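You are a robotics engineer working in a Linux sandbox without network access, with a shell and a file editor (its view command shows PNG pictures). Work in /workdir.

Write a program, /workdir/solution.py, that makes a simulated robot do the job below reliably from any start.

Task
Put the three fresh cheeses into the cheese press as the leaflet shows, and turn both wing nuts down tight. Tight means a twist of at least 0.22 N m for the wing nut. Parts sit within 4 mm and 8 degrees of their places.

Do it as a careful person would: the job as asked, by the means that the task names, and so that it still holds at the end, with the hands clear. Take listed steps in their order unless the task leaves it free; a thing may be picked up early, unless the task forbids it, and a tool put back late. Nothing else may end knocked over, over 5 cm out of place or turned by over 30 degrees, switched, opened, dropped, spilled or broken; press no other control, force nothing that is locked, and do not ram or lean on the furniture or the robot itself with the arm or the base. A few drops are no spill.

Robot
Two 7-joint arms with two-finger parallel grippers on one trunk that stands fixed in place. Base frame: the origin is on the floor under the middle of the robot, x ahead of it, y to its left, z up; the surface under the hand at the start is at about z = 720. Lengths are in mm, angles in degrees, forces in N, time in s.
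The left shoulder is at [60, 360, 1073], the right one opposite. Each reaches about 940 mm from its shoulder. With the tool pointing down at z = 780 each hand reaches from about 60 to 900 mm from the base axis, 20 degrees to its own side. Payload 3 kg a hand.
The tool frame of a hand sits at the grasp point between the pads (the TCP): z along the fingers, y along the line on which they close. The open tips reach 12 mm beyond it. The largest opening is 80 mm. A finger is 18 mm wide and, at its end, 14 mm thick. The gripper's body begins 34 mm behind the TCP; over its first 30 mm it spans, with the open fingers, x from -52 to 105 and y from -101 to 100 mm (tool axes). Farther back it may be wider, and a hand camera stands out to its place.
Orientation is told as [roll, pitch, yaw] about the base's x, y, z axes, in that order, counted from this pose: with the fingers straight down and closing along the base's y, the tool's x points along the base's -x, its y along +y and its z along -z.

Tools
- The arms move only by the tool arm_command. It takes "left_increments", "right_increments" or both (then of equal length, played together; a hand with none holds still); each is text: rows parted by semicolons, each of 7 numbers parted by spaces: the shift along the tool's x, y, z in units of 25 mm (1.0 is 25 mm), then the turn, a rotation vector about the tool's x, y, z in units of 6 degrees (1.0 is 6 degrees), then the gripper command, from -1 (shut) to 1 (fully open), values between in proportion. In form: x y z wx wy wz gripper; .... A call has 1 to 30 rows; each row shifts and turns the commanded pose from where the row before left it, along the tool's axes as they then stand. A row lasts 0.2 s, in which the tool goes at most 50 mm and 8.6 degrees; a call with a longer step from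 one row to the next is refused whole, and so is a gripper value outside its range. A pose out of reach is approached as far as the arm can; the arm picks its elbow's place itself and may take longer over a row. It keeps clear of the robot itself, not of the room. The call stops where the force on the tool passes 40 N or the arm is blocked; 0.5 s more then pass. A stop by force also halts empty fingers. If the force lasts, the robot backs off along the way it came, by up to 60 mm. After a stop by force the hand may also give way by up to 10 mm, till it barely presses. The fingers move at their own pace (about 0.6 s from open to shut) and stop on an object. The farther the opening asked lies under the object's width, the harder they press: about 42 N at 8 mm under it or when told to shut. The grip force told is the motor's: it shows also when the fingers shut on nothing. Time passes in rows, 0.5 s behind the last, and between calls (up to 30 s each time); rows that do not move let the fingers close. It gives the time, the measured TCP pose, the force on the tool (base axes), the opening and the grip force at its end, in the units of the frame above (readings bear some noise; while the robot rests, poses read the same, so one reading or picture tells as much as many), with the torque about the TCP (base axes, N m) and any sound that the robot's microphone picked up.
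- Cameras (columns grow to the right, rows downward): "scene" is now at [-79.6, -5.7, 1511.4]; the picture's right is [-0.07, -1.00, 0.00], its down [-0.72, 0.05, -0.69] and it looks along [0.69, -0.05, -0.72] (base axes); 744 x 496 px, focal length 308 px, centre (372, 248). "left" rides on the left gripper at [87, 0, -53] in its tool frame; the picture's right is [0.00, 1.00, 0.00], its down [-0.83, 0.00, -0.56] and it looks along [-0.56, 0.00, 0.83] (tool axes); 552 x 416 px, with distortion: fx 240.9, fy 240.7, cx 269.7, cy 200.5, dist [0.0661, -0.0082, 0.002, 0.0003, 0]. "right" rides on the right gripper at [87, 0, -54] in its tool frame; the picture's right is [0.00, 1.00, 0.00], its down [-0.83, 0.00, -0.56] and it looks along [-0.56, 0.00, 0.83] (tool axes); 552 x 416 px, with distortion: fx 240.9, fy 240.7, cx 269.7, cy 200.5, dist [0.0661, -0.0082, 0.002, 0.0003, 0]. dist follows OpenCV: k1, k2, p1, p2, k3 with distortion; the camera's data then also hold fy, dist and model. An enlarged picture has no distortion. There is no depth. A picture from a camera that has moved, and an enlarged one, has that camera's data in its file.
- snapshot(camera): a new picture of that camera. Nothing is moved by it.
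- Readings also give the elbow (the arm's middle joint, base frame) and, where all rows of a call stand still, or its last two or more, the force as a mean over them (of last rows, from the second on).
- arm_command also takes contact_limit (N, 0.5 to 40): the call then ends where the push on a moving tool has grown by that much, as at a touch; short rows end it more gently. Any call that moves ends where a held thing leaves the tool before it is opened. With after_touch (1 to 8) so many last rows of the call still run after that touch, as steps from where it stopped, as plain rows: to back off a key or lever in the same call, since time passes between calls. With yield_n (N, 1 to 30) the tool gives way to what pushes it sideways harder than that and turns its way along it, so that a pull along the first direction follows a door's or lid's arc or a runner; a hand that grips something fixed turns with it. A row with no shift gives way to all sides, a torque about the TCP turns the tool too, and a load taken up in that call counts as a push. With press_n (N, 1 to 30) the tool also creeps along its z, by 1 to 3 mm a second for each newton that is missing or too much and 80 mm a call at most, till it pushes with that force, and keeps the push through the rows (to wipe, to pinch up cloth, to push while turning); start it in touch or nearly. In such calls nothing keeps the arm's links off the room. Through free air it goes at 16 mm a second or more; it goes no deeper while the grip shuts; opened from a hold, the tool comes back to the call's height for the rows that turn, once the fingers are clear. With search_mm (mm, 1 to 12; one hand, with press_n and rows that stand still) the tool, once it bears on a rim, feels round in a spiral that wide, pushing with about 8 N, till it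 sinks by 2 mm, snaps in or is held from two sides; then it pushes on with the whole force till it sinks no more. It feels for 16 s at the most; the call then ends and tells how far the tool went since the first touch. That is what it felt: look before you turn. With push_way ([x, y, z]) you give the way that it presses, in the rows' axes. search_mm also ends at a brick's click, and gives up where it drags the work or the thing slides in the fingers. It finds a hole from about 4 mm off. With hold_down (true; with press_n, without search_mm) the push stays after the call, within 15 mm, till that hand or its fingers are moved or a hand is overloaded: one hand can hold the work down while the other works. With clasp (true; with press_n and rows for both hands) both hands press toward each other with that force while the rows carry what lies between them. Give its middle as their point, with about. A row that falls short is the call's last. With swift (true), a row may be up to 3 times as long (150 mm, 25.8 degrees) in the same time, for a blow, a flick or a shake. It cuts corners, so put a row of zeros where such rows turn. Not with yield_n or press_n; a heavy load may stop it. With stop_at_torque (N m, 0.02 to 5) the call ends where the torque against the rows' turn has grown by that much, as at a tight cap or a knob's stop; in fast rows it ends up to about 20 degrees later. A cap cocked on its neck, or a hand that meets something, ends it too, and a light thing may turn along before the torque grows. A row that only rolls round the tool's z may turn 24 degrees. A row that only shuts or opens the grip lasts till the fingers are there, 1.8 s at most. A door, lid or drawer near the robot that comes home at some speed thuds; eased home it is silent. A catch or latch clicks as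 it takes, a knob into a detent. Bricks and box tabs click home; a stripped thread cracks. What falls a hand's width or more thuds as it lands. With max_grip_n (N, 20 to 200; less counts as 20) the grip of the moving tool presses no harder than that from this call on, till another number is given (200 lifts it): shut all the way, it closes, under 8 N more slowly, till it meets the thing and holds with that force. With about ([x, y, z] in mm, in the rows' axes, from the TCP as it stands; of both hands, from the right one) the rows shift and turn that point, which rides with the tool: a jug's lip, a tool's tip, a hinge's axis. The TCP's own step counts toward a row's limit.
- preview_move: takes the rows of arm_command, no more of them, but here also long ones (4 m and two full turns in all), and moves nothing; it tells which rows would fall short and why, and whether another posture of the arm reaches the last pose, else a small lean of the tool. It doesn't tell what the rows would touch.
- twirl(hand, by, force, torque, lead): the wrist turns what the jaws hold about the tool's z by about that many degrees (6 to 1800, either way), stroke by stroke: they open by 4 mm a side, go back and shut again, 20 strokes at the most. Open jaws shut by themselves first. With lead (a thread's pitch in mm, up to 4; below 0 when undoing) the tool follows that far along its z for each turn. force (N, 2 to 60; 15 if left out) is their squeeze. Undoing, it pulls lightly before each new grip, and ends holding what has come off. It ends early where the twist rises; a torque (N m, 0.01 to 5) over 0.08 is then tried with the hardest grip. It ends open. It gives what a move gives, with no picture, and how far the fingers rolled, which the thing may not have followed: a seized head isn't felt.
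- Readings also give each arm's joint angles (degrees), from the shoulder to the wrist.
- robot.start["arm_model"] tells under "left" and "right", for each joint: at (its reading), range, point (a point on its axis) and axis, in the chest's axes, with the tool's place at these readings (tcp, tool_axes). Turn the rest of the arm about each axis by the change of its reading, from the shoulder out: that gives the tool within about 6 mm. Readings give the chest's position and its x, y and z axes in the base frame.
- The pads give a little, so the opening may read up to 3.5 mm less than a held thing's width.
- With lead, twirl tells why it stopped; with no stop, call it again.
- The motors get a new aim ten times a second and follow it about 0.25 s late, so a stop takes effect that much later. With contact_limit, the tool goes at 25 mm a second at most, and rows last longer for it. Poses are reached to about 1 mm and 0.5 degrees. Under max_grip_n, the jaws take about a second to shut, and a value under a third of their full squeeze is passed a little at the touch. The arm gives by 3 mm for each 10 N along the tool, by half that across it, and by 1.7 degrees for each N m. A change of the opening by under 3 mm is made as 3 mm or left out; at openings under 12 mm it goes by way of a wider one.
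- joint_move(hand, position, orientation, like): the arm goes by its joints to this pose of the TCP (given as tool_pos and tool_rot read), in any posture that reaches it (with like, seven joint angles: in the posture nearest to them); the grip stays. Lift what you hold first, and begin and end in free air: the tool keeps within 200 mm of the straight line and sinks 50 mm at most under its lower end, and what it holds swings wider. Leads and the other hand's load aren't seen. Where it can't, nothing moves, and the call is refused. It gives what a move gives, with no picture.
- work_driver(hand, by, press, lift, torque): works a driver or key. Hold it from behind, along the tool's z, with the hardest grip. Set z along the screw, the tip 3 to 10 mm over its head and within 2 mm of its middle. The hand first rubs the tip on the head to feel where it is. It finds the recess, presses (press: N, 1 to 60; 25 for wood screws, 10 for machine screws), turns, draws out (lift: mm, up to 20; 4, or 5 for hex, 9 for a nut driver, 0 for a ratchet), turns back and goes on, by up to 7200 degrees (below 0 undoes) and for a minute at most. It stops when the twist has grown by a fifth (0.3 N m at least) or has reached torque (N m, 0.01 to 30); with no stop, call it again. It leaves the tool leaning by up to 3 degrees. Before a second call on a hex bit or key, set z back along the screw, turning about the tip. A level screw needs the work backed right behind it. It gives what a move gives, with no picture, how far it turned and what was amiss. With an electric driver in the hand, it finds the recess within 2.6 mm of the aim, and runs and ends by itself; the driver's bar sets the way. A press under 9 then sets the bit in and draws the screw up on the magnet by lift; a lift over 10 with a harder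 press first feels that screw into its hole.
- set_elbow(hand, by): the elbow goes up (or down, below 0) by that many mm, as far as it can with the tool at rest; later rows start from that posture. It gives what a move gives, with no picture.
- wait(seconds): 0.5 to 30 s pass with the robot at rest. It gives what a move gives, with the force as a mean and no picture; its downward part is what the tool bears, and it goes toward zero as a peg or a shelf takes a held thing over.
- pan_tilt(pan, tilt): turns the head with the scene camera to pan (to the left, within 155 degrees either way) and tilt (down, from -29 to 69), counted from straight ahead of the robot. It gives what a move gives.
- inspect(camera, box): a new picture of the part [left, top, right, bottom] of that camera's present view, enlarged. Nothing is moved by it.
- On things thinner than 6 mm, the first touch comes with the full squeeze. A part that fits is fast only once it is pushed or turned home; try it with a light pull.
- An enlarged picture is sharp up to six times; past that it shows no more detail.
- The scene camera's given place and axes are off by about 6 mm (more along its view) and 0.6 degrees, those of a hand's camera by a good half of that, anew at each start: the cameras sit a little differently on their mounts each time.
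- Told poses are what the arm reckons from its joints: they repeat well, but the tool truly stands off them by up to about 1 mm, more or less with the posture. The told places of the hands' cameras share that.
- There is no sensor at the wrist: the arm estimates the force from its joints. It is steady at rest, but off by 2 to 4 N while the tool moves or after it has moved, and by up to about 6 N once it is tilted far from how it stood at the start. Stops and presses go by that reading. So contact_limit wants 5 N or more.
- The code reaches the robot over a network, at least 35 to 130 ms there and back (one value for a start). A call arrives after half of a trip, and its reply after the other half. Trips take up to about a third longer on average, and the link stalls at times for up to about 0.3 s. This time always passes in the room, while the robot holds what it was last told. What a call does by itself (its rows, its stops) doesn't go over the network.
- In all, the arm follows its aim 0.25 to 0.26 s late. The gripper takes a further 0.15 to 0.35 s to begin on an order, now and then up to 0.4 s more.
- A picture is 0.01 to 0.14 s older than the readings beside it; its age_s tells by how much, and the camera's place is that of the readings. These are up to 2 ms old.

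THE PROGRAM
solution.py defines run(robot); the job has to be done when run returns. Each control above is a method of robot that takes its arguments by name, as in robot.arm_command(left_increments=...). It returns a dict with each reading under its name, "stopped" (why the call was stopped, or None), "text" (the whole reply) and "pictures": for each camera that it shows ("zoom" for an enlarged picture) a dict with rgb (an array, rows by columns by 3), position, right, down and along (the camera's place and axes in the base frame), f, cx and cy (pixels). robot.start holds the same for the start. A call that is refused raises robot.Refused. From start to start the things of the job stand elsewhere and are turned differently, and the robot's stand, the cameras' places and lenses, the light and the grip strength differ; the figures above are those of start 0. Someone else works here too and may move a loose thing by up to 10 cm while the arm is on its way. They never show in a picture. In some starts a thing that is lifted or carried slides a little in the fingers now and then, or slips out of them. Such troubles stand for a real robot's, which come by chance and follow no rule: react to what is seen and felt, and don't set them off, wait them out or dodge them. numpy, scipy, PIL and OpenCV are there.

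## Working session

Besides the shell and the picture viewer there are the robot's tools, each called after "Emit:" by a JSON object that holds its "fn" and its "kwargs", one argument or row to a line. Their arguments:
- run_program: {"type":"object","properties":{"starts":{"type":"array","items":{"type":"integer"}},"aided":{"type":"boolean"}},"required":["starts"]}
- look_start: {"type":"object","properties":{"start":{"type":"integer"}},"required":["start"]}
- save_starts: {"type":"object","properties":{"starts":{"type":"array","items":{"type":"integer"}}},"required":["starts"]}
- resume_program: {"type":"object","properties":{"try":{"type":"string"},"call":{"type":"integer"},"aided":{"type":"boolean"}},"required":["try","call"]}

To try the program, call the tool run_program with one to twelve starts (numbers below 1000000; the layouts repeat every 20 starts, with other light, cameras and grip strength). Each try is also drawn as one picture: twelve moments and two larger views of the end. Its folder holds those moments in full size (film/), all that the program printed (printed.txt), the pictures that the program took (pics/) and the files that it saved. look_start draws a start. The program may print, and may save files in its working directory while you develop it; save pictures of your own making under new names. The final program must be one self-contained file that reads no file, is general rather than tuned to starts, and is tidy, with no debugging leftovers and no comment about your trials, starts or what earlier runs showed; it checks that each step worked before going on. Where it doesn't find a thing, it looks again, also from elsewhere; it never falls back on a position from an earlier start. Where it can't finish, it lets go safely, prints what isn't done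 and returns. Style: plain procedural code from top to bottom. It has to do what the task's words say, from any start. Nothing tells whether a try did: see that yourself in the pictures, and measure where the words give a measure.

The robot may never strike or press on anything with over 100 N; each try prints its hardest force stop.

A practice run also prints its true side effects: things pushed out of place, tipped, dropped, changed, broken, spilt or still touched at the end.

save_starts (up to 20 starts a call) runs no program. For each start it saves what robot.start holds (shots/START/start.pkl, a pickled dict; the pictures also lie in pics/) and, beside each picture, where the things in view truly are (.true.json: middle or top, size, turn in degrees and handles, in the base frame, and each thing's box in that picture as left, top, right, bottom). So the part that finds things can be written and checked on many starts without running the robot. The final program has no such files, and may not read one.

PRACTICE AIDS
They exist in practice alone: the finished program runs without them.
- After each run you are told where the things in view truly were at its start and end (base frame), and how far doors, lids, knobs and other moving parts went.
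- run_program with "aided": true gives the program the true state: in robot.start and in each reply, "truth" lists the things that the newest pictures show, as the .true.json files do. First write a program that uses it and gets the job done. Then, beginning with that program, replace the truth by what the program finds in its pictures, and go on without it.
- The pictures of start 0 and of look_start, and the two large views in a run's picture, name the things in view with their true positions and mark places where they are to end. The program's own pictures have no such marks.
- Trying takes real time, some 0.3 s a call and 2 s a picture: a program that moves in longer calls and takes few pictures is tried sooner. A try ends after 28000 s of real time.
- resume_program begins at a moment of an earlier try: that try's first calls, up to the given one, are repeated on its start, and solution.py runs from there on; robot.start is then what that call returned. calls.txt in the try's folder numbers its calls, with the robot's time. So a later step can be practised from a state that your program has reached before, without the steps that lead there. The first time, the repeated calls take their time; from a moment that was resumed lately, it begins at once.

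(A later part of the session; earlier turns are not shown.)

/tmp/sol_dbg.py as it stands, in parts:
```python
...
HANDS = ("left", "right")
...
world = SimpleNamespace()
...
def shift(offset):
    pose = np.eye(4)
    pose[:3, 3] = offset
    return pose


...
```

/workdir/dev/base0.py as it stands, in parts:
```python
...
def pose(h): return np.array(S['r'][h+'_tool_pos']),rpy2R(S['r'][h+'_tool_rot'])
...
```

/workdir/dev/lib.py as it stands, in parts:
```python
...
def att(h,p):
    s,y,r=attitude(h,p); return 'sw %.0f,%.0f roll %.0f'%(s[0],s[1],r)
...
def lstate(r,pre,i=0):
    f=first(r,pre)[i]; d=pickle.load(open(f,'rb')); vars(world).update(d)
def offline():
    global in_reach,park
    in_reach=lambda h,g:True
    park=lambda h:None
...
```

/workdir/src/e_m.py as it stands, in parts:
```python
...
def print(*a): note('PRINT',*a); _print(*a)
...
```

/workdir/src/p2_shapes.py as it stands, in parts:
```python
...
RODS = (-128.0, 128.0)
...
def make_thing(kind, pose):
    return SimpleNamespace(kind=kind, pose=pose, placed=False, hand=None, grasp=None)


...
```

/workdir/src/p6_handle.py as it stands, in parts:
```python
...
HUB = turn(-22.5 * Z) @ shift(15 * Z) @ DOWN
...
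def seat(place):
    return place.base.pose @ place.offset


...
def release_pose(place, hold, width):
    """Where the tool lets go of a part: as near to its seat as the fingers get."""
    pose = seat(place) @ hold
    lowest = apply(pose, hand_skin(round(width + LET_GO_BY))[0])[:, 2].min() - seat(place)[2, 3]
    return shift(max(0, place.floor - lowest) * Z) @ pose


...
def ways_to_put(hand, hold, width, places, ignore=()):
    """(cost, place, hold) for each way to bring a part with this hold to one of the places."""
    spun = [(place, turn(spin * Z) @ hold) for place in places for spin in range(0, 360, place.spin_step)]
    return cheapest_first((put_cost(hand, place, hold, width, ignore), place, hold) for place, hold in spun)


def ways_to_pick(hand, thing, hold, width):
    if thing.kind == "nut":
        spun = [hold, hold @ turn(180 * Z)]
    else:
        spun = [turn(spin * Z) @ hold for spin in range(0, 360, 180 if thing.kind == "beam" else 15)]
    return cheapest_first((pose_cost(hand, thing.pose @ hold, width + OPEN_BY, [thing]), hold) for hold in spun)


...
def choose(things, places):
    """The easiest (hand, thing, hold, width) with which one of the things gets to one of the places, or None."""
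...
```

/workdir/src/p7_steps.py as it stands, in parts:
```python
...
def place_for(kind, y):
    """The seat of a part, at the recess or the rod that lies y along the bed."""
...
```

Emit:
{"fn": "run_program", "kwargs": {
  "starts": [103,105,106,108,110,111,113,118],
  "aided": true
}}

```text
start 103: the program ran to its end; ended at 331 s after 211 calls; force stops 0; side effects: none; picture: runs/033_start103/film.png
truly, at the start (base frame, mm): press bed middle [754.0, 44.0, 802.0], turned -90.0 degrees; cheese mould middle [680.0, 249.0, 761.0], turned 92.0 degrees; fresh cheese middle [583.0, -173.0, 747.0], turned -98.0 degrees; wooden follower middle [825.0, 262.0, 749.0], turned 115.0 degrees; cheese mould middle [648.0, 343.0, 761.0], turned -90.0 degrees; fresh cheese middle [719.0, -164.0, 750.0], turned -61.0 degrees; wooden follower middle [840.0, 364.0, 746.0], turned 159.0 degrees; cheese mould middle [574.0, 440.0, 757.0], turned 48.0 degrees; fresh cheese middle [654.0, -357.0, 752.0], turned 58.0 degrees; wooden follower middle [582.0, 246.0, 749.0], turned 84.0 degrees; press beam middle [632.0, 43.0, 751.0], turned -90.0 degrees; wing nut middle [802.0, -165.0, 739.0], turned 125.0 degrees; wing nut middle [832.0, -350.0, 729.0], turned -102.0 degrees; draining board middle [704.0, 43.0, 731.0], turned -90.0 degrees
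truly, at the end (base frame, mm): press bed middle [754.0, 44.0, 802.0], turned -90.0 degrees; cheese mould middle [680.0, 249.0, 761.0], turned 92.0 degrees; fresh cheese middle [583.0, -173.0, 747.0], turned -98.0 degrees; wooden follower middle [825.0, 262.0, 749.0], turned 115.0 degrees; cheese mould middle [648.0, 343.0, 761.0], turned -90.0 degrees; fresh cheese middle [719.0, -164.0, 750.0], turned -61.0 degrees; wooden follower middle [840.0, 364.0, 746.0], turned 159.0 degrees; cheese mould middle [574.0, 440.0, 757.0], turned 48.0 degrees; fresh cheese middle [654.0, -357.0, 752.0], turned 58.0 degrees; wooden follower middle [582.0, 246.0, 749.0], turned 84.0 degrees; press beam middle [632.0, 43.0, 751.0], turned -90.0 degrees; wing nut middle [540.0, 2.0, 731.0], turned 30.0 degrees; wing nut middle [538.0, -78.0, 731.0], turned 0.0 degrees; draining board middle [704.0, 43.0, 731.0], turned -90.0 degrees; wrapped cheese middle [595.0, -620.0, 740.0], turned -94.0 degrees; pasta box middle [690.0, -640.0, 750.0], turned -87.0 degrees

start 105: the program ran to its end; ended at 350 s after 212 calls; force stops 0; side effects: none; picture: runs/033_start105/film.png
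truly, at the start (base frame, mm): press bed middle [747.0, -42.0, 802.0], turned -93.0 degrees; cheese mould middle [835.0, 272.0, 759.0], turned -139.0 degrees; fresh cheese middle [763.0, -240.0, 750.0], turned -154.0 degrees; wooden follower middle [754.0, 148.0, 751.0], turned 98.0 degrees; cheese mould middle [690.0, 264.0, 761.0], turned -93.0 degrees; fresh cheese middle [727.0, -488.0, 745.0], turned -39.0 degrees; wooden follower middle [834.0, 171.0, 747.0], turned 81.0 degrees; cheese mould middle [578.0, 356.0, 756.0], turned -19.0 degrees; fresh cheese middle [662.0, -328.0, 752.0], turned 179.0 degrees; wooden follower middle [749.0, 396.0, 748.0], turned 26.0 degrees; press beam middle [625.0, -36.0, 751.0], turned -93.0 degrees; wing nut middle [662.0, -405.0, 741.0], turned 69.0 degrees; wing nut middle [804.0, -356.0, 729.0], turned -171.0 degrees; draining board middle [697.0, -39.0, 731.0], turned -93.0 degrees
truly, at the end (base frame, mm): press bed middle [747.0, -41.0, 802.0], turned -93.0 degrees; cheese mould middle [835.0, 272.0, 758.0], turned -139.0 degrees; fresh cheese middle [763.0, -240.0, 750.0], turned -154.0 degrees; wooden follower middle [754.0, 148.0, 751.0], turned 98.0 degrees; cheese mould middle [690.0, 264.0, 761.0], turned -93.0 degrees; fresh cheese middle [727.0, -488.0, 745.0], turned -39.0 degrees; wooden follower middle [834.0, 171.0, 747.0], turned 81.0 degrees; cheese mould middle [578.0, 356.0, 756.0], turned -19.0 degrees; fresh cheese middle [662.0, -328.0, 752.0], turned 179.0 degrees; wooden follower middle [749.0, 396.0, 748.0], turned 26.0 degrees; press beam middle [625.0, -36.0, 751.0], turned -93.0 degrees; wing nut middle [534.0, -11.0, 731.0], turned 26.0 degrees; wing nut middle [541.0, 149.0, 731.0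], turned 133.0 degrees; draining board middle [697.0, -39.0, 731.0], turned -93.0 degrees; wrapped cheese middle [595.0, -720.0, 740.0], turned -94.0 degrees; pasta box middle [690.0, -740.0, 750.0], turned -87.0 degrees

start 106: the program ran to its end; ended at 784 s after 455 calls; force stops 0; side effects: none; picture: runs/033_start106/film.png
truly, at the start (base frame, mm): press bed middle [772.0, 47.0, 802.0], turned -90.0 degrees; cheese mould middle [584.0, 151.0, 756.0], turned -1.0 degrees; fresh cheese middle [791.0, -292.0, 750.0], turned 109.0 degrees; wooden follower middle [756.0, 331.0, 751.0], turned -85.0 degrees; cheese mould middle [668.0, 347.0, 761.0], turned -90.0 degrees; fresh cheese middle [585.0, -195.0, 745.0], turned 141.0 degrees; wooden follower middle [851.0, 357.0, 747.0], turned 130.0 degrees; cheese mould middle [649.0, 468.0, 761.0], turned 114.0 degrees; fresh cheese middle [586.0, -330.0, 745.0], turned -2.0 degrees; wooden follower middle [780.0, 464.0, 751.0], turned 169.0 degrees; press beam middle [650.0, 47.0, 751.0], turned -90.0 degrees; wing nut middle [793.0, -396.0, 729.0], turned -26.0 degrees; wing nut middle [603.0, -267.0, 729.0], turned 125.0 degrees; draining board middle [722.0, 47.0, 731.0], turned -90.0 degrees
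truly, at the end (base frame, mm): press bed middle [772.0, 47.0, 802.0], turned -90.0 degrees; cheese mould middle [584.0, 151.0, 756.0], turned -1.0 degrees; fresh cheese middle [791.0, -292.0, 750.0], turned 109.0 degrees; wooden follower middle [756.0, 331.0, 751.0], turned -85.0 degrees; cheese mould middle [668.0, 347.0, 761.0], turned -90.0 degrees; fresh cheese middle [585.0, -195.0, 745.0], turned 141.0 degrees; wooden follower middle [851.0, 357.0, 747.0], turned 130.0 degrees; cheese mould middle [649.0, 468.0, 761.0], turned 114.0 degrees; fresh cheese middle [586.0, -330.0, 745.0], turned -2.0 degrees; wooden follower middle [780.0, 464.0, 751.0], turned 169.0 degrees; press beam middle [650.0, 47.0, 751.0], turned -90.0 degrees; wing nut middle [723.0, -174.0, 741.0], turned -90.0 degrees; wing nut middle [557.0, -13.0, 731.0], turned 14.0 degrees; draining board middle [722.0, 47.0, 731.0], turned -90.0 degrees; wrapped cheese middle [595.0, -620.0, 740.0], turned -94.0 degrees; pasta box middle [690.0, -640.0, 750.0], turned -87.0 degrees
the nut has slipped out of the left hand
the nut has slipped out of the right hand
the nut has slipped out of the right hand

start 108: the program ran to its end; ended at 441 s after 264 calls; force stops 0; side effects: none; picture: runs/033_start108/film.png
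truly, at the start (base frame, mm): press bed middle [782.0, -21.0, 802.0], turned -89.0 degrees; cheese mould middle [858.0, 398.0, 756.0], turned -2.0 degrees; fresh cheese middle [635.0, -350.0, 752.0], turned -55.0 degrees; wooden follower middle [646.0, 185.0, 751.0], turned 118.0 degrees; cheese mould middle [863.0, 180.0, 756.0], turned 71.0 degrees; fresh cheese middle [800.0, -272.0, 750.0], turned 12.0 degrees; wooden follower middle [775.0, 279.0, 751.0], turned -89.0 degrees; cheese mould middle [683.0, 385.0, 761.0], turned -126.0 degrees; fresh cheese middle [816.0, -467.0, 745.0], turned 16.0 degrees; wooden follower middle [641.0, 268.0, 751.0], turned -59.0 degrees; press beam middle [660.0, -23.0, 751.0], turned -89.0 degrees; wing nut middle [705.0, -378.0, 741.0], turned 115.0 degrees; wing nut middle [711.0, -306.0, 741.0], turned -52.0 degrees; draining board middle [732.0, -22.0, 731.0], turned -89.0 degrees
truly, at the end (base frame, mm): press bed middle [782.0, -21.0, 802.0], turned -89.0 degrees; cheese mould middle [858.0, 398.0, 756.0], turned -2.0 degrees; fresh cheese middle [635.0, -350.0, 752.0], turned -55.0 degrees; wooden follower middle [646.0, 185.0, 751.0], turned 118.0 degrees; cheese mould middle [864.0, 180.0, 756.0], turned 71.0 degrees; fresh cheese middle [800.0, -272.0, 750.0], turned 12.0 degrees; wooden follower middle [775.0, 279.0, 751.0], turned -89.0 degrees; cheese mould middle [683.0, 385.0, 761.0], turned -126.0 degrees; fresh cheese middle [816.0, -467.0, 745.0], turned 16.0 degrees; wooden follower middle [641.0, 268.0, 751.0], turned -59.0 degrees; press beam middle [660.0, -23.0, 751.0], turned -89.0 degrees; wing nut middle [566.0, -5.0, 731.0], turned -163.0 degrees; wing nut middle [570.0, -186.0, 731.0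], turned 77.0 degrees; draining board middle [732.0, -22.0, 731.0], turned -89.0 degrees; wrapped cheese middle [595.0, -720.0, 740.0], turned -94.0 degrees; pasta box middle [690.0, -740.0, 750.0], turned -87.0 degrees
the nut has slipped out of the left hand
the fingers have missed the nut

start 110: the program ran to its end; ended at 1490 s after 919 calls; force stops 0; side effects: none; picture: runs/033_start110/film.png
truly, at the start (base frame, mm): press bed middle [816.0, -109.0, 802.0], turned -92.0 degrees; cheese mould middle [779.0, 199.0, 761.0], turned 3.0 degrees; fresh cheese middle [754.0, -328.0, 752.0], turned -89.0 degrees; wooden follower middle [693.0, 200.0, 751.0], turned -7.0 degrees; cheese mould middle [910.0, 147.0, 756.0], turned 178.0 degrees; fresh cheese middle [745.0, -417.0, 752.0], turned -172.0 degrees; wooden follower middle [908.0, 293.0, 747.0], turned 21.0 degrees; cheese mould middle [721.0, 316.0, 761.0], turned 26.0 degrees; fresh cheese middle [665.0, -461.0, 752.0], turned 169.0 degrees; wooden follower middle [639.0, 122.0, 746.0], turned -4.0 degrees; press beam middle [694.0, -105.0, 751.0], turned -92.0 degrees; wing nut middle [674.0, -549.0, 729.0], turned -46.0 degrees; wing nut middle [849.0, -306.0, 739.0], turned -40.0 degrees; draining board middle [766.0, -107.0, 731.0], turned -92.0 degrees
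truly, at the end (base frame, mm): press bed middle [816.0, -109.0, 802.0], turned -92.0 degrees; cheese mould middle [779.0, 199.0, 761.0], turned 3.0 degrees; fresh cheese middle [754.0, -328.0, 752.0], turned -89.0 degrees; wooden follower middle [693.0, 200.0, 751.0], turned -7.0 degrees; cheese mould middle [911.0, 147.0, 756.0], turned 178.0 degrees; wooden follower middle [908.0, 293.0, 747.0], turned 21.0 degrees; cheese mould middle [721.0, 316.0, 761.0], turned 26.0 degrees; wooden follower middle [639.0, 122.0, 746.0], turned -4.0 degrees; press beam middle [694.0, -105.0, 751.0], turned -92.0 degrees; wing nut middle [600.0, -143.0, 731.0], turned -152.0 degrees; wing nut middle [598.0, -242.0, 731.0], turned 134.0 degrees; draining board middle [766.0, -107.0, 731.0], turned -92.0 degrees
the fingers have missed the nut
no nut can be brought to its place
a nut is not where it was
no nut can be brought to its place
no nut can be brought to its place
no nut can be brought to its place

start 111: the program ran to its end; ended at 491 s after 297 calls; force stops 0; side effects: none; picture: runs/033_start111/film.png
truly, at the start (base frame, mm): press bed middle [760.0, -58.0, 802.0], turned -89.0 degrees; cheese mould middle [652.0, 150.0, 761.0], turned -89.0 degrees; fresh cheese middle [775.0, -367.0, 750.0], turned 157.0 degrees; wooden follower middle [731.0, 168.0, 751.0], turned 94.0 degrees; cheese mould middle [582.0, 243.0, 758.0], turned -42.0 degrees; fresh cheese middle [713.0, -287.0, 751.0], turned 10.0 degrees; wooden follower middle [843.0, 240.0, 746.0], turned -17.0 degrees; cheese mould middle [635.0, 378.0, 758.0], turned 99.0 degrees; fresh cheese middle [642.0, -461.0, 752.0], turned 101.0 degrees; wooden follower middle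 [836.0, 327.0, 747.0], turned -90.0 degrees; press beam middle [638.0, -60.0, 751.0], turned -89.0 degrees; wing nut middle [835.0, -285.0, 729.0], turned -154.0 degrees; wing nut middle [716.0, -478.0, 738.0], turned -39.0 degrees; draining board middle [710.0, -59.0, 731.0], turned -89.0 degrees
truly, at the end (base frame, mm): press bed middle [760.0, -58.0, 802.0], turned -89.0 degrees; cheese mould middle [652.0, 150.0, 761.0], turned -89.0 degrees; fresh cheese middle [775.0, -367.0, 750.0], turned 157.0 degrees; wooden follower middle [731.0, 168.0, 751.0], turned 94.0 degrees; cheese mould middle [581.0, 243.0, 758.0], turned -42.0 degrees; fresh cheese middle [713.0, -287.0, 751.0], turned 10.0 degrees; wooden follower middle [843.0, 240.0, 746.0], turned -17.0 degrees; cheese mould middle [635.0, 378.0, 758.0], turned 99.0 degrees; fresh cheese middle [642.0, -461.0, 752.0], turned 101.0 degrees; wooden follower middle [836.0, 327.0, 747.0], turned -90.0 degrees; press beam middle [638.0, -60.0, 751.0], turned -89.0 degrees; wing nut middle [545.0, -81.0, 731.0], turned 30.0 degrees; wing nut middle [544.0, -2.0, 731.0], turned 16.0 degrees; draining board middle [710.0, -59.0, 731.0], turned -89.0 degrees; wrapped cheese middle [595.0, -720.0, 740.0], turned -94.0 degrees; pasta box middle [690.0, -740.0, 750.0], turned -87.0 degrees
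the nut has slipped out of the left hand
the nut has slipped out of the right hand

start 113: the program ran to its end; ended at 553 s after 321 calls; force stops 0; side effects: none; picture: runs/033_start113/film.png
truly, at the start (base frame, mm): press bed middle [775.0, 56.0, 802.0], turned -90.0 degrees; cheese mould middle [672.0, 266.0, 761.0], turned -90.0 degrees; fresh cheese middle [674.0, -161.0, 752.0], turned 175.0 degrees; wooden follower middle [593.0, 474.0, 746.0], turned -63.0 degrees; cheese mould middle [672.0, 356.0, 761.0], turned -90.0 degrees; fresh cheese middle [696.0, -314.0, 752.0], turned -8.0 degrees; wooden follower middle [857.0, 493.0, 746.0], turned -28.0 degrees; cheese mould middle [726.0, 454.0, 761.0], turned 71.0 degrees; fresh cheese middle [815.0, -236.0, 750.0], turned 173.0 degrees; wooden follower middle [837.0, 411.0, 751.0], turned 87.0 degrees; press beam middle [653.0, 56.0, 751.0], turned -90.0 degrees; wing nut middle [812.0, -354.0, 739.0], turned 161.0 degrees; wing nut middle [589.0, -243.0, 729.0], turned -171.0 degrees; draining board middle [725.0, 56.0, 731.0], turned -90.0 degrees
truly, at the end (base frame, mm): press bed middle [775.0, 56.0, 802.0], turned -90.0 degrees; cheese mould middle [672.0, 266.0, 761.0], turned -90.0 degrees; fresh cheese middle [674.0, -161.0, 752.0], turned 175.0 degrees; wooden follower middle [593.0, 474.0, 746.0], turned -63.0 degrees; cheese mould middle [672.0, 356.0, 761.0], turned -90.0 degrees; fresh cheese middle [696.0, -314.0, 752.0], turned -8.0 degrees; wooden follower middle [857.0, 493.0, 746.0], turned -28.0 degrees; cheese mould middle [726.0, 454.0, 761.0], turned 71.0 degrees; fresh cheese middle [815.0, -236.0, 750.0], turned 173.0 degrees; wooden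 follower middle [837.0, 411.0, 751.0], turned 87.0 degrees; press beam middle [653.0, 56.0, 751.0], turned -90.0 degrees; wing nut middle [561.0, -84.0, 731.0], turned 29.0 degrees; wing nut middle [563.0, 96.0, 731.0], turned -165.0 degrees; draining board middle [725.0, 56.0, 731.0], turned -90.0 degrees; wrapped cheese middle [595.0, -620.0, 740.0], turned -94.0 degrees; pasta box middle [690.0, -640.0, 750.0], turned -87.0 degrees

start 118: the program ran to its end; ended at 758 s after 387 calls; force stops 0; side effects: none; picture: runs/033_start118/film.png
truly, at the start (base frame, mm): press bed middle [758.0, -147.0, 802.0], turned -90.0 degrees; cheese mould middle [844.0, 123.0, 756.0], turned 6.0 degrees; fresh cheese middle [701.0, -349.0, 752.0], turned 139.0 degrees; wooden follower middle [738.0, 47.0, 751.0], turned -113.0 degrees; cheese mould middle [655.0, 153.0, 761.0], turned -90.0 degrees; fresh cheese middle [568.0, -486.0, 743.0], turned -140.0 degrees; wooden follower middle [634.0, 58.0, 751.0], turned 119.0 degrees; cheese mould middle [575.0, 273.0, 756.0], turned -135.0 degrees; fresh cheese middle [734.0, -440.0, 750.0], turned -49.0 degrees; wooden follower middle [834.0, 303.0, 741.0], turned -179.0 degrees; press beam middle [636.0, -146.0, 751.0], turned -90.0 degrees; wing nut middle [678.0, -597.0, 729.0], turned 14.0 degrees; wing nut middle [828.0, -497.0, 729.0], turned 2.0 degrees; draining board middle [708.0, -147.0, 731.0], turned -90.0 degrees
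truly, at the end (base frame, mm): press bed middle [758.0, -147.0, 802.0], turned -90.0 degrees; cheese mould middle [844.0, 123.0, 756.0], turned 6.0 degrees; wooden follower middle [738.0, 47.0, 751.0], turned -113.0 degrees; cheese mould middle [655.0, 153.0, 761.0], turned -90.0 degrees; fresh cheese middle [568.0, -487.0, 740.0], turned -142.0 degrees; wooden follower middle [634.0, 58.0, 751.0], turned 118.0 degrees; cheese mould middle [575.0, 273.0, 756.0], turned -135.0 degrees; wooden follower middle [834.0, 303.0, 741.0], turned -179.0 degrees; press beam middle [636.0, -146.0, 751.0], turned -90.0 degrees; wing nut middle [543.0, -107.0, 731.0], turned -151.0 degrees; wing nut middle [542.0, 53.0, 731.0], turned 29.0 degrees; draining board middle [708.0, -147.0, 731.0], turned -90.0 degrees
no nut can be brought to its place
```

```bash
cd /workdir; for s in 110 106; do echo == $s; grep -v " real \|SAVE\|fit_load\|line_up" runs/033_start$s/notes.txt | cut -c1-170 | head -75; done
```

```text
== 110
  39.2 find_press ERR [  0.5  -0.8 -56. ] tilt 0.0/0 beam ERR [ 0.2 -0.8  0. ] tilt 0.0/0 beyond 49
  70.5 survey missing []
  70.5 choose []->('bed', 0) none cpu 27
 101.0 examine nut #23 0.84 d [-0.5  0.1 -4.9] [-2.9 -1.6  0.9] ERR [ 0.3 -0.3 -0.9] tilt 89.9/90
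 101.0 choose nut->('bed', 0) none cpu 28
 101.0 choose nut->('board', 0) none cpu 30
 101.0 choose ->('board', 90) right nut at [ 682. -542.  728.] lean 90 hold [-3. 14.  8.] 82 w 11 sw 12,0 roll 105 cpu 30
 112.2 examine nut #25 0.76 d [0.1 0.1 0. ] [ 0.1 -0.1 -0.3] ERR [ 0.4 -0.2 -0.9] tilt 90.0/90
 113.6 examine nut #26 0.79 d [-0.2  0.5  0. ] [-0.1 -0.4  0.9] ERR [ 0.3  0.2 -0.9] tilt 90.2/90
 122.6 grip 10.5 37.2
 142.6 examine nut #29 0.86 d [ 2.1 -2.5 -1.6] [16.2  8.2 -0.2] ERR [ 0.5 -1.1 -1.2] tilt 90.4/90
 142.6 choose nut->('bed', 0) none cpu 32
 156.4 choose ->('board', 0) left nut at [613.  -2. 728.] lean 90 hold [-2.  6. 15.] 55 w 40 sw 17,-31 roll -73 cpu 40
 165.7 examine nut #31 0.75 d [-0.5 -1.   0. ] [ 0.1 -0.1  0.4] ERR [ 0.1 -2.1 -1.2] tilt 90.5/90
 167.2 examine nut #32 0.74 d [-0.2 -0.4 -0.1] [-0.4  0.4  0.1] ERR [-0.1 -2.5 -1.2] tilt 90.1/90
 178.8 PRINT the fingers have missed the nut
 193.9 find_again nut missing []
 193.9 choose []->('bed', 0) none cpu 43
 203.9 examine nut #34 0.85 d [ 0.7 -0.3 -4.1] [-20.3 -25.5  -1.2] ERR [ 0.2 -1.  -0.3] tilt 90.1/90
 203.9 choose nut->('bed', 0) none cpu 43
 203.9 choose nut->('board', 0) none cpu 50
 219.3 choose ->('board', 90) left nut at [633.  -3. 729.] lean 90 hold [ 0. 14.  6.] 90 w 11 sw -11,-15 roll 41 cpu 53
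 226.3 examine nut #36 0.79 d [ 1.  -0.1  0. ] [ 0.1 -0.1 -0.3] ERR [ 1.2 -1.1 -0.3] tilt 90.2/90
 227.7 examine nut #37 0.79 d [-0.3 -0.   0. ] [ 0.1 -0.1 -0.1] ERR [ 0.9 -1.1 -0.3] tilt 90.3/90
 236.7 grip 10.7 37.0
 260.7 examine nut #40 0.86 d [ 0.7 -2.1 -1.5] [16.5  8.2 -3.8] ERR [-0.2 -0.1 -1. ] tilt 90.0/90
 260.7 choose nut->('bed', 0) none cpu 54
 260.7 choose ->('board', 0) right nut at [612.  -2. 728.] lean 90 hold [-2.  6. 14.] 67 w 40 sw 10,-21 roll -54 cpu 64
 275.1 examine nut #42 0.84 d [0.4 0.2 0. ] [ 0.1  0.  -0.5] ERR [ 0.2  0.2 -1. ] tilt 90.0/90
 276.5 examine nut #43 0.83 d [-0.1 -0.   0.1] [ 0. -0. -0.] ERR [ 0.1  0.2 -0.9] tilt 90.0/90
 285.5 grip 39.1 37.2
 316.2 examine nut #46 0.70 d [-2.3  1.1 -4.2] [ 15.6 -21.2  72.6] ERR [ 1.1  0.  -0.4] tilt 0.7/0
 321.9 choose ->('bed', 0) right nut at [603.  18. 720.] lean 1 hold [ 0.  0. 15.] 180 w 17 sw 1,0 roll -30 cpu 65
 328.5 examine nut #48 0.80 d [-0.6 -0.7  0. ] [-0.2 -0.2 -0.4] ERR [ 0.4 -0.7 -0.4] tilt 0.5/0
 330.1 examine nut #49 0.78 d [0.1 0.6 0. ] [-0.1 -0.2  0.2] ERR [ 0.5 -0.1 -0.4] tilt 0.4/0
 339.2 grip 16.1 37.1
 341.0 GOT NUT ERR [ 0.1 -0.9 -0.4] tilt 0.7/1
 351.1 choose []->('bed', 0) none cpu 66
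 361.8 examine nut #52 0.71 d [-0.2 -0.4 -1.6] [4.8 7.5 0.9] ERR [ 0.6 -0.9 -1. ] tilt 91.2/90
 361.8 choose nut->('bed', 0) none cpu 67
 361.8 choose nut->('board', 0) none cpu 69
 361.8 choose ->('board', 90) right nut at [ 857. -298.  738.] lean 91 hold [ 0.  8. 19.] 90 w 40 sw 1,-1 roll 2 cpu 70
 370.8 examine nut #54 0.78 d [-0.5  0.6 -0.1] [-0.4  0.3 -0.1] ERR [ 0.1 -0.3 -1. ] tilt 90.8/90
 372.4 examine nut #55 0.77 d [ 0.2  0.3 -0.1] [-0.3  0.2  0.3] ERR [ 0.3 -0.  -1. ] tilt 90.4/90
 381.2 grip 40.6 37.1
 401.2 examine nut #58 0.75 d [ 0.3  1.6 -1.7] [-18.5   2.1  -1.6] ERR [-0.4 -0.8 -1. ] tilt 88.8/90
 401.2 choose nut->('bed', 0) none cpu 71
 401.2 choose ->('board', 0) right nut at [611. -61. 728.] lean 89 hold [ 2.  6. 14.] 67 w 40 sw -1,-22 roll -78 cpu 78
 412.8 examine nut #60 0.79 d [0.8 0.4 0. ] [-0.  -0.2  0.3] ERR [ 0.4 -0.5 -0.9] tilt 89.0/90
 414.4 examine nut #61 0.79 d [ 0.5 -0.1  0.1] [-0.1 -0.5  0.3] ERR [ 0.8 -0.6 -0.9] tilt 89.5/90
 423.4 grip 39.1 36.4
 448.4 examine nut #64 0.73 d [-1.7 -0.2 -5. ] [-17.  -19.9 -74.3] ERR [ 0.1 -0.1 -1.2] tilt 0.5/0
 448.4 choose nut->('bed', 0) none cpu 80
 448.4 choose ->('board', 0) right nut at [603.  -3. 719.] lean 0 hold [-0.  2. 20.] 180 w 40 sw -0,0 roll -66 cpu 90
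 462.9 examine nut #66 0.79 d [0.  0.1 0. ] [ 0.1 -0.2  0.1] ERR [ 0.   0.  -1.2] tilt 0.3/0
 464.4 examine nut #67 0.79 d [0.6 0.1 0.1] [-0. -0.  0.] ERR [ 0.6  0.2 -1.1] tilt 0.3/0
 473.6 grip 40.5 36.8
 490.7 examine nut #70 0.84 d [ 0.5  0.2 -0.8] [ -0.1  -0.3 -44.9] ERR [-0.2 -0.6 -0.8] tilt 0.3/0
 490.7 choose nut->('bed', 0) none cpu 92
 490.7 choose ->('board', 0) right nut at [ 598. -243.  719.] lean 0 hold [-0.  2. 20.] 180 w 40 sw -0,-0 roll -14 cpu 100
 504.1 examine nut #72 0.82 d [0.4 0.2 0. ] [0.  0.1 0.2] ERR [ 0.2 -0.4 -0.8] tilt 0.2/0
 505.6 examine nut #73 0.84 d [-0.1  0.1  0.1] [ 0.   0.  -0.2] ERR [ 0.1 -0.3 -0.7] tilt 0.2/0
 514.6 grip 40.5 37.1
 532.8 examine nut #76 0.88 d [ 0.5 -0.  -0.4] [  0.5  -0.2 -74.7] ERR [ 0.3 -1.  -0.4] tilt 0.5/0
 532.8 choose nut->('bed', 0) none cpu 102
 532.8 choose ->('board', 0) right nut at [603. -63. 720.] lean 0 hold [-0.  2. 20.] 180 w 40 sw 0,-0 roll -60 cpu 113
 548.6 examine nut #78 0.82 d [0.3 0.3 0. ] [-0.2  0.2 -0.2] ERR [ 0.6 -0.6 -0.3] tilt 0.2/0
 550.1 examine nut #79 0.85 d [-0.2  0.1  0. ] [-0.1 -0.1 -0.2] ERR [ 0.4 -0.5 -0.3] tilt 0.3/0
 559.5 grip 40.6 37.3
 575.9 examine nut #82 0.84 d [ 0.4 -0.1 -0.6] [ -0.4  -0.5 -44.8] ERR [-0.4 -0.8 -0.6] tilt 0.7/0
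 575.9 choose nut->('bed', 0) none cpu 115
 575.9 choose ->('board', 0) right nut at [ 598. -243.  719.] lean 1 hold [-0.  2. 20.] 180 w 40 sw -1,-0 roll -14 cpu 123
 589.7 examine nut #84 0.82 d [0.4 0.4 0. ] [ 0.2 -0.1  0.2] ERR [-0.  -0.5 -0.6] tilt 0.5/0
 591.1 examine nut #85 0.86 d [-0.2 -0.   0. ] [ 0.1  0.1 -0.5] ERR [-0.1 -0.5 -0.6] tilt 0.4/0
 599.9 grip 40.6 36.2
== 106
  38.0 find_press ERR [ -0.7   0.3 -56. ] tilt 0.0/0 beam ERR [0.1 0.5 0. ] tilt 0.0/0 beyond -21
  70.5 survey missing []
  70.5 choose []->('bed', 0) none cpu 26
  99.3 examine nut #23 0.80 d [ 0.8 -1.2 -1.9] [-14.3 -10.7   4.3] ERR [ 0.2 -0.7 -0.3] tilt 87.2/87
  99.3 choose nut->('bed', 0) none cpu 27
  99.3 choose nut->('board', 0) none cpu 28
  99.3 choose ->('board', 90) right nut at [ 594. -274.  728.] lean 87 hold [-3. 14.  6.] 90 w 11 sw -6,-8 roll -109 cpu 29
 107.1 examine nut #25 0.74 d [-0.1 -0.1  0. ] [ 0.   0.2 -0.1] ERR [ 0.1 -0.8 -0.3] tilt 87.3/87
 108.6 examine nut #26 0.73 d [ 0.2 -0.5  0. ] [ 0.2  0.3 -0.5] ERR [ 0.3 -1.3 -0.3] tilt 87.4/87
 117.6 grip 10.6 34.7
 146.5 examine nut #29 0.80 d [-0.8 -1.3 -1.4] [18.4  0.4  1.9] ERR [ 0.   0.6 -0.9] tilt 89.9/90
 146.5 choose nut->('bed', 0) none cpu 31
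 146.5 choose ->('board', 0) left nut at [564.   6. 728.] lean 90 hold [-2.  6. 14.] 67 w 40 sw 1,-23 roll 83 cpu 40
 162.4 examine nut #31 0.77 d [1.  0.2 0.1] [-0.1 -0.3 -0.3] ERR [ 1.1  0.8 -0.9] tilt 90.1/90
 164.2 examine nut #32 0.75 d [1.  0.1 0.1] [-0.2 -0.  -0.3] ERR [ 2.   0.9 -0.8] tilt 90.2/90
 173.7 grip 39.2 35.2
 177.3   STOP arm_command stopped in row 4 (left hand): the held thing left the tool; the commanded pose is now the measured one
 177.3   SLIP left nut rows 28 from [552.   6. 785.] at [553.   4. 784.] to [557. -13. 747.] F 0.0 
 177.3 PRINT the nut has slipped out of the left hand
 190.4 find_again nut missing []
 190.4 choose []->('bed', 0) none cpu 43
 206.3 examine nut #35 0.85 d [-0.2 -0.1 -4.1] [-0.4 -0.3  0.4] ERR [-0.3 -0.5 -0.1] tilt 90.1/90
 206.3 choose nut->('bed', 0) none cpu 44
 206.3 choose nut->('board', 0) none cpu 45
 206.3 choose ->('board', 90) right nut at [ 797. -387.  729.] lean 90 hold [-3. 14.  8.] 82 w 11 sw 11,4 roll -69 cpu 46
 214.3 examine nut #37 0.79 d [-0.  -0.1 -0. ] [-0.1 -0.1  0.1] ERR [-0.3 -0.7 -0.1] tilt 90.1/90
 215.8 examine nut #38 0.73 d [0.2 0.1 0. ] [-0.1 -0.1  0.2] ERR [-0.  -0.5 -0.1] tilt 90.0/90
 223.0 grip 10.4 35.2
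 250.9 examine nut #41 0.79 d [ 0.7 -1.4 -1. ] [16.8  9.1 -5. ] ERR [-0.4  0.9 -0.5] tilt 89.7/90
 250.9 choose nut->('bed', 0) none cpu 48
 265.5 choose ->('board', 0) right nut at [565.  50. 728.] lean 90 hold [-2.  5. 14.] 67 w 40 sw 10,-21 roll -59 cpu 57
 272.4 examine nut #43 0.81 d [ 0.3 -0.5  0.1] [-0.1 -0.3 -0.5] ERR [-0.1  0.5 -0.5] tilt 89.9/90
 274.2 examine nut #44 0.75 d [ 0.  -0.4  0.1] [ 0.  -0.2 -0.2] ERR [-0.1  0.1 -0.4] tilt 90.1/90
 283.2 grip 39.2 34.7
 308.6 examine nut #47 0.82 d [-1.3  0.1 -5.7] [ 14.6 -21.   70.8] ERR [-0.   0.2  0.2] tilt 0.4/0
 308.6 choose nut->('bed', 0) none cpu 59
 308.6 choose ->('board', 0) right nut at [ 721. -173.  730.] lean 0 hold [-16.   0.  24.] 180 w 3.6 sw -0,-0 roll 12 cpu 71
 327.8 examine nut #49 0.77 d [-0.1 -0.1 -0. ] [-0.1 -0.2  0. ] ERR [-0.2  0.1  0.2] tilt 0.7/0
 329.4 examine nut #50 0.79 d [ 0.1 -0.  -0. ] [ 0.  -0.1 -0.2] ERR [-0.1  0.1  0.2] tilt 0.7/0
 338.2 grip 3.1 35.1
 364.5 examine nut #53 0.83 d [ 0.6  0.5 -0.6] [-0.4 -0.2 30.1] ERR [ 0.1 -0.2 -0.6] tilt 0.4/0
 364.5 choose nut->('bed', 0) none cpu 72
 378.8 choose ->('board', 0) right nut at [558.  48. 719.] lean 0 hold [ 0.  0. 21.] 180 w 40 sw -0,-0 roll 36 cpu 81
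 385.9 examine nut #55 0.79 d [-0.4  0.5  0. ] [ 0.2  0.1 -0.2] ERR [-0.3  0.3 -0.5] tilt 0.1/0
 387.4 examine nut #56 0.78 d [ 0.1 -0.1  0. ] [0.2 0.1 0.1] ERR [-0.1  0.2 -0.5] tilt 0.1/0
 396.6 grip 40.6 34.8
 398.6   STOP arm_command stopped in row 6 (right hand): the held thing left the tool; the commanded pose is now the measured one
 398.6   SLIP right nut rows 6 from [557.  49. 740.] at [557.  48. 790.] to [557.  49. 790.] F 18.1 
 398.6 PRINT the nut has slipped out of the right hand
 411.0 find_again nut missing []
 411.0 choose []->('bed', 0) none cpu 84
 419.7 examine nut #58 0.84 d [1.5 0.4 3.1] [ 0.7 -4.1 -0.3] ERR [ 0.4 -0.2 -0.5] tilt 0.5/0
 419.7 choose nut->('bed', 0) none cpu 84
 433.2 choose ->('board', 0) right nut at [554.  46. 719.] lean 0 hold [ 0.  0. 21.] 180 w 40 sw -0,-0 roll 35 cpu 93
 440.1 examine nut #60 0.77 d [-0.4 -0.   0. ] [ 0.2  0.1 -0.2] ERR [-0.  -0.3 -0.5] tilt 0.3/0
 441.6 examine nut #61 0.79 d [-0.   0.2  0. ] [ 0.2  0.3 -0.2] ERR [ 0.  -0.1 -0.5] tilt 0.1/0
 450.8 grip 40.6 34.5
 469.7 examine nut #64 0.85 d [ 0.3  0.1 -2.6] [  0.5  -0.1 -14.2] ERR [ 0.6  0.  -0.6] tilt 0.6/0
 469.7 choose nut->('bed', 0) none cpu 94
 469.7 choose ->('board', 0) right nut at [ 723. -173.  729.] lean 1 hold [-0.  2. 21.] 180 w 40 sw 1,-0 roll 15 cpu 102
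 484.6 examine nut #66 0.83 d [-0.3 -0.1  0. ] [ 0.1  0.  -0.1] ERR [ 0.3 -0.1 -0.6] tilt 0.6/0
 486.1 examine nut #67 0.83 d [0.1 0.6 0. ] [-0.   0.1 -0.1] ERR [ 0.4  0.5 -0.5] tilt 0.6/0
 495.9 grip 40.6 35.0
 499.5   STOP arm_command stopped in row 5 (right hand): the held thing left the tool; the commanded pose is now the measured one
 499.5   SLIP right nut rows 18 from [ 722. -176.  801.] at [ 691. -135.  845.] to [556.  46. 750.] F 0.1 
 499.5 PRINT the nut has slipped out of the right hand
 523.4 find_bed_again d [ 0.1  0.1 -0. ] [0. 0. 0.] ERR [ -0.6   0.3 -56. ] tilt 0.0/0 beyond -21
 528.0 find_again nut missing []
 528.0 choose []->('bed', 0) none cpu 105
 538.5 examine nut #74 0.83 d [-1.   0.6  6.8] [ 1.3  3.1 -0.7] ERR [ 0.3  0.3 -0.2] tilt 0.6/0
 538.5 choose nut->('bed', 0) none cpu 106
 538.5 choose ->('board', 0) right nut at [ 724. -171.  730.] lean 1 hold [ 0. -2. 21.] 180 w 40 sw 1,-0 roll 14 cpu 116
 555.4 examine nut #76 0.81 d [-0.1 -0.1 -0. ] [0.1 0.  0.3] ERR [ 0.3  0.1 -0.2] tilt 0.7/0
 556.9 examine nut #77 0.83 d [0.1 0.2 0. ] [-0.1  0.1 -0.2] ERR [ 0.4  0.4 -0.1] tilt 0.6/0
 566.2 grip 40.6 35.3
```

```bash
cd /workdir/dev; ls ../runs/033_start106/*.pkl; cat > u9.py <<'E'
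exec(open('/workdir/dev/lib.py').read())
offline()
lstate('033*start106','recover',1)
print([(t.kind,t.pose[:3,3].round(),t.placed) for t in world.things])
nut=make_thing('nut',shift((558,48,720))); world.things.append(nut)
for y in RODS:
    pl=place_for('nut',y); print(seat(pl)[:3,3])
    for h in HANDS:
        print(h,[(round(c,1)) for c,_ in ways_to_pick(h,nut,HUB,17)],[(round(c,1),att(h,release_pose(p,hd,17))) for c,p,hd in ways_to_put(h,HUB,17,[pl],[nut])][:3])
    print(choose([nut],[pl]) is not None)
E
python3 u9.py; grep -n "preview_move" ../runs/033_start106/calls.txt | sed -n 1,3p | cut -c1-200; sed -n 168,180p ../runs/033_start106/calls.txt | cut -c1-250
```

```text
../runs/033_start106/log.pkl
../runs/033_start106/parts.pkl
../runs/033_start106/recover_1_115.pkl
../runs/033_start106/recover_2_229.pkl
../runs/033_start106/recover_3_287.pkl
[('bed', array([771.,  47., 730.]), False), ('beam', array([650.,  47., 742.]), False), ('board', array([723.,  47., 720.]), False), ('leaflet', array([1085.,  -61.,  720.]), False), ('mould', array([648., 468., 731.]), False), ('mould', array([668., 349., 731.]), False), ('mould', array([590., 152., 727.]), False), ('cheese', array([ 592., -330.,  728.]), False), ('cheese', array([ 791., -292.,  731.]), False), ('cheese', array([ 590., -195.,  727.]), False), ('follower', array([780., 466., 729.]), False), ('follower', array([755., 333., 730.]), False), ('follower', array([845., 358., 729.]), False), ('nut', array([562., -29., 742.]), False)]
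[770.73 -80.74 860.  ]
left [] []
right [] [(np.float64(0.2), 'sw 0,-0 roll -29'), (np.float64(0.2), 'sw 0,-0 roll -44'), (np.float64(0.2), 'sw 0,-0 roll -59')]
False
[771.85 175.26 860.  ]
left [] [(np.float64(0.1), 'sw 0,-0 roll 22'), (np.float64(0.1), 'sw 0,-0 roll 37'), (np.float64(0.2), 'sw 0,-0 roll 52')]
right [] []
False
21:21 17.8 s preview_move
24:24 21.4 s preview_move
28:28 26.7 s preview_move
168 283.2 s wait
169 285.0 s arm_command
170 285.1 s inspect
171 285.5 s preview_move
172 292.1 s arm_command
173 293.1 s arm_command
174 293.2 s inspect
175 294.8 s arm_command
176 296.2 s arm_command
177 297.3 s wait
178 299.1 s arm_command
179 299.2 s preview_move
180 303.8 s arm_command
```

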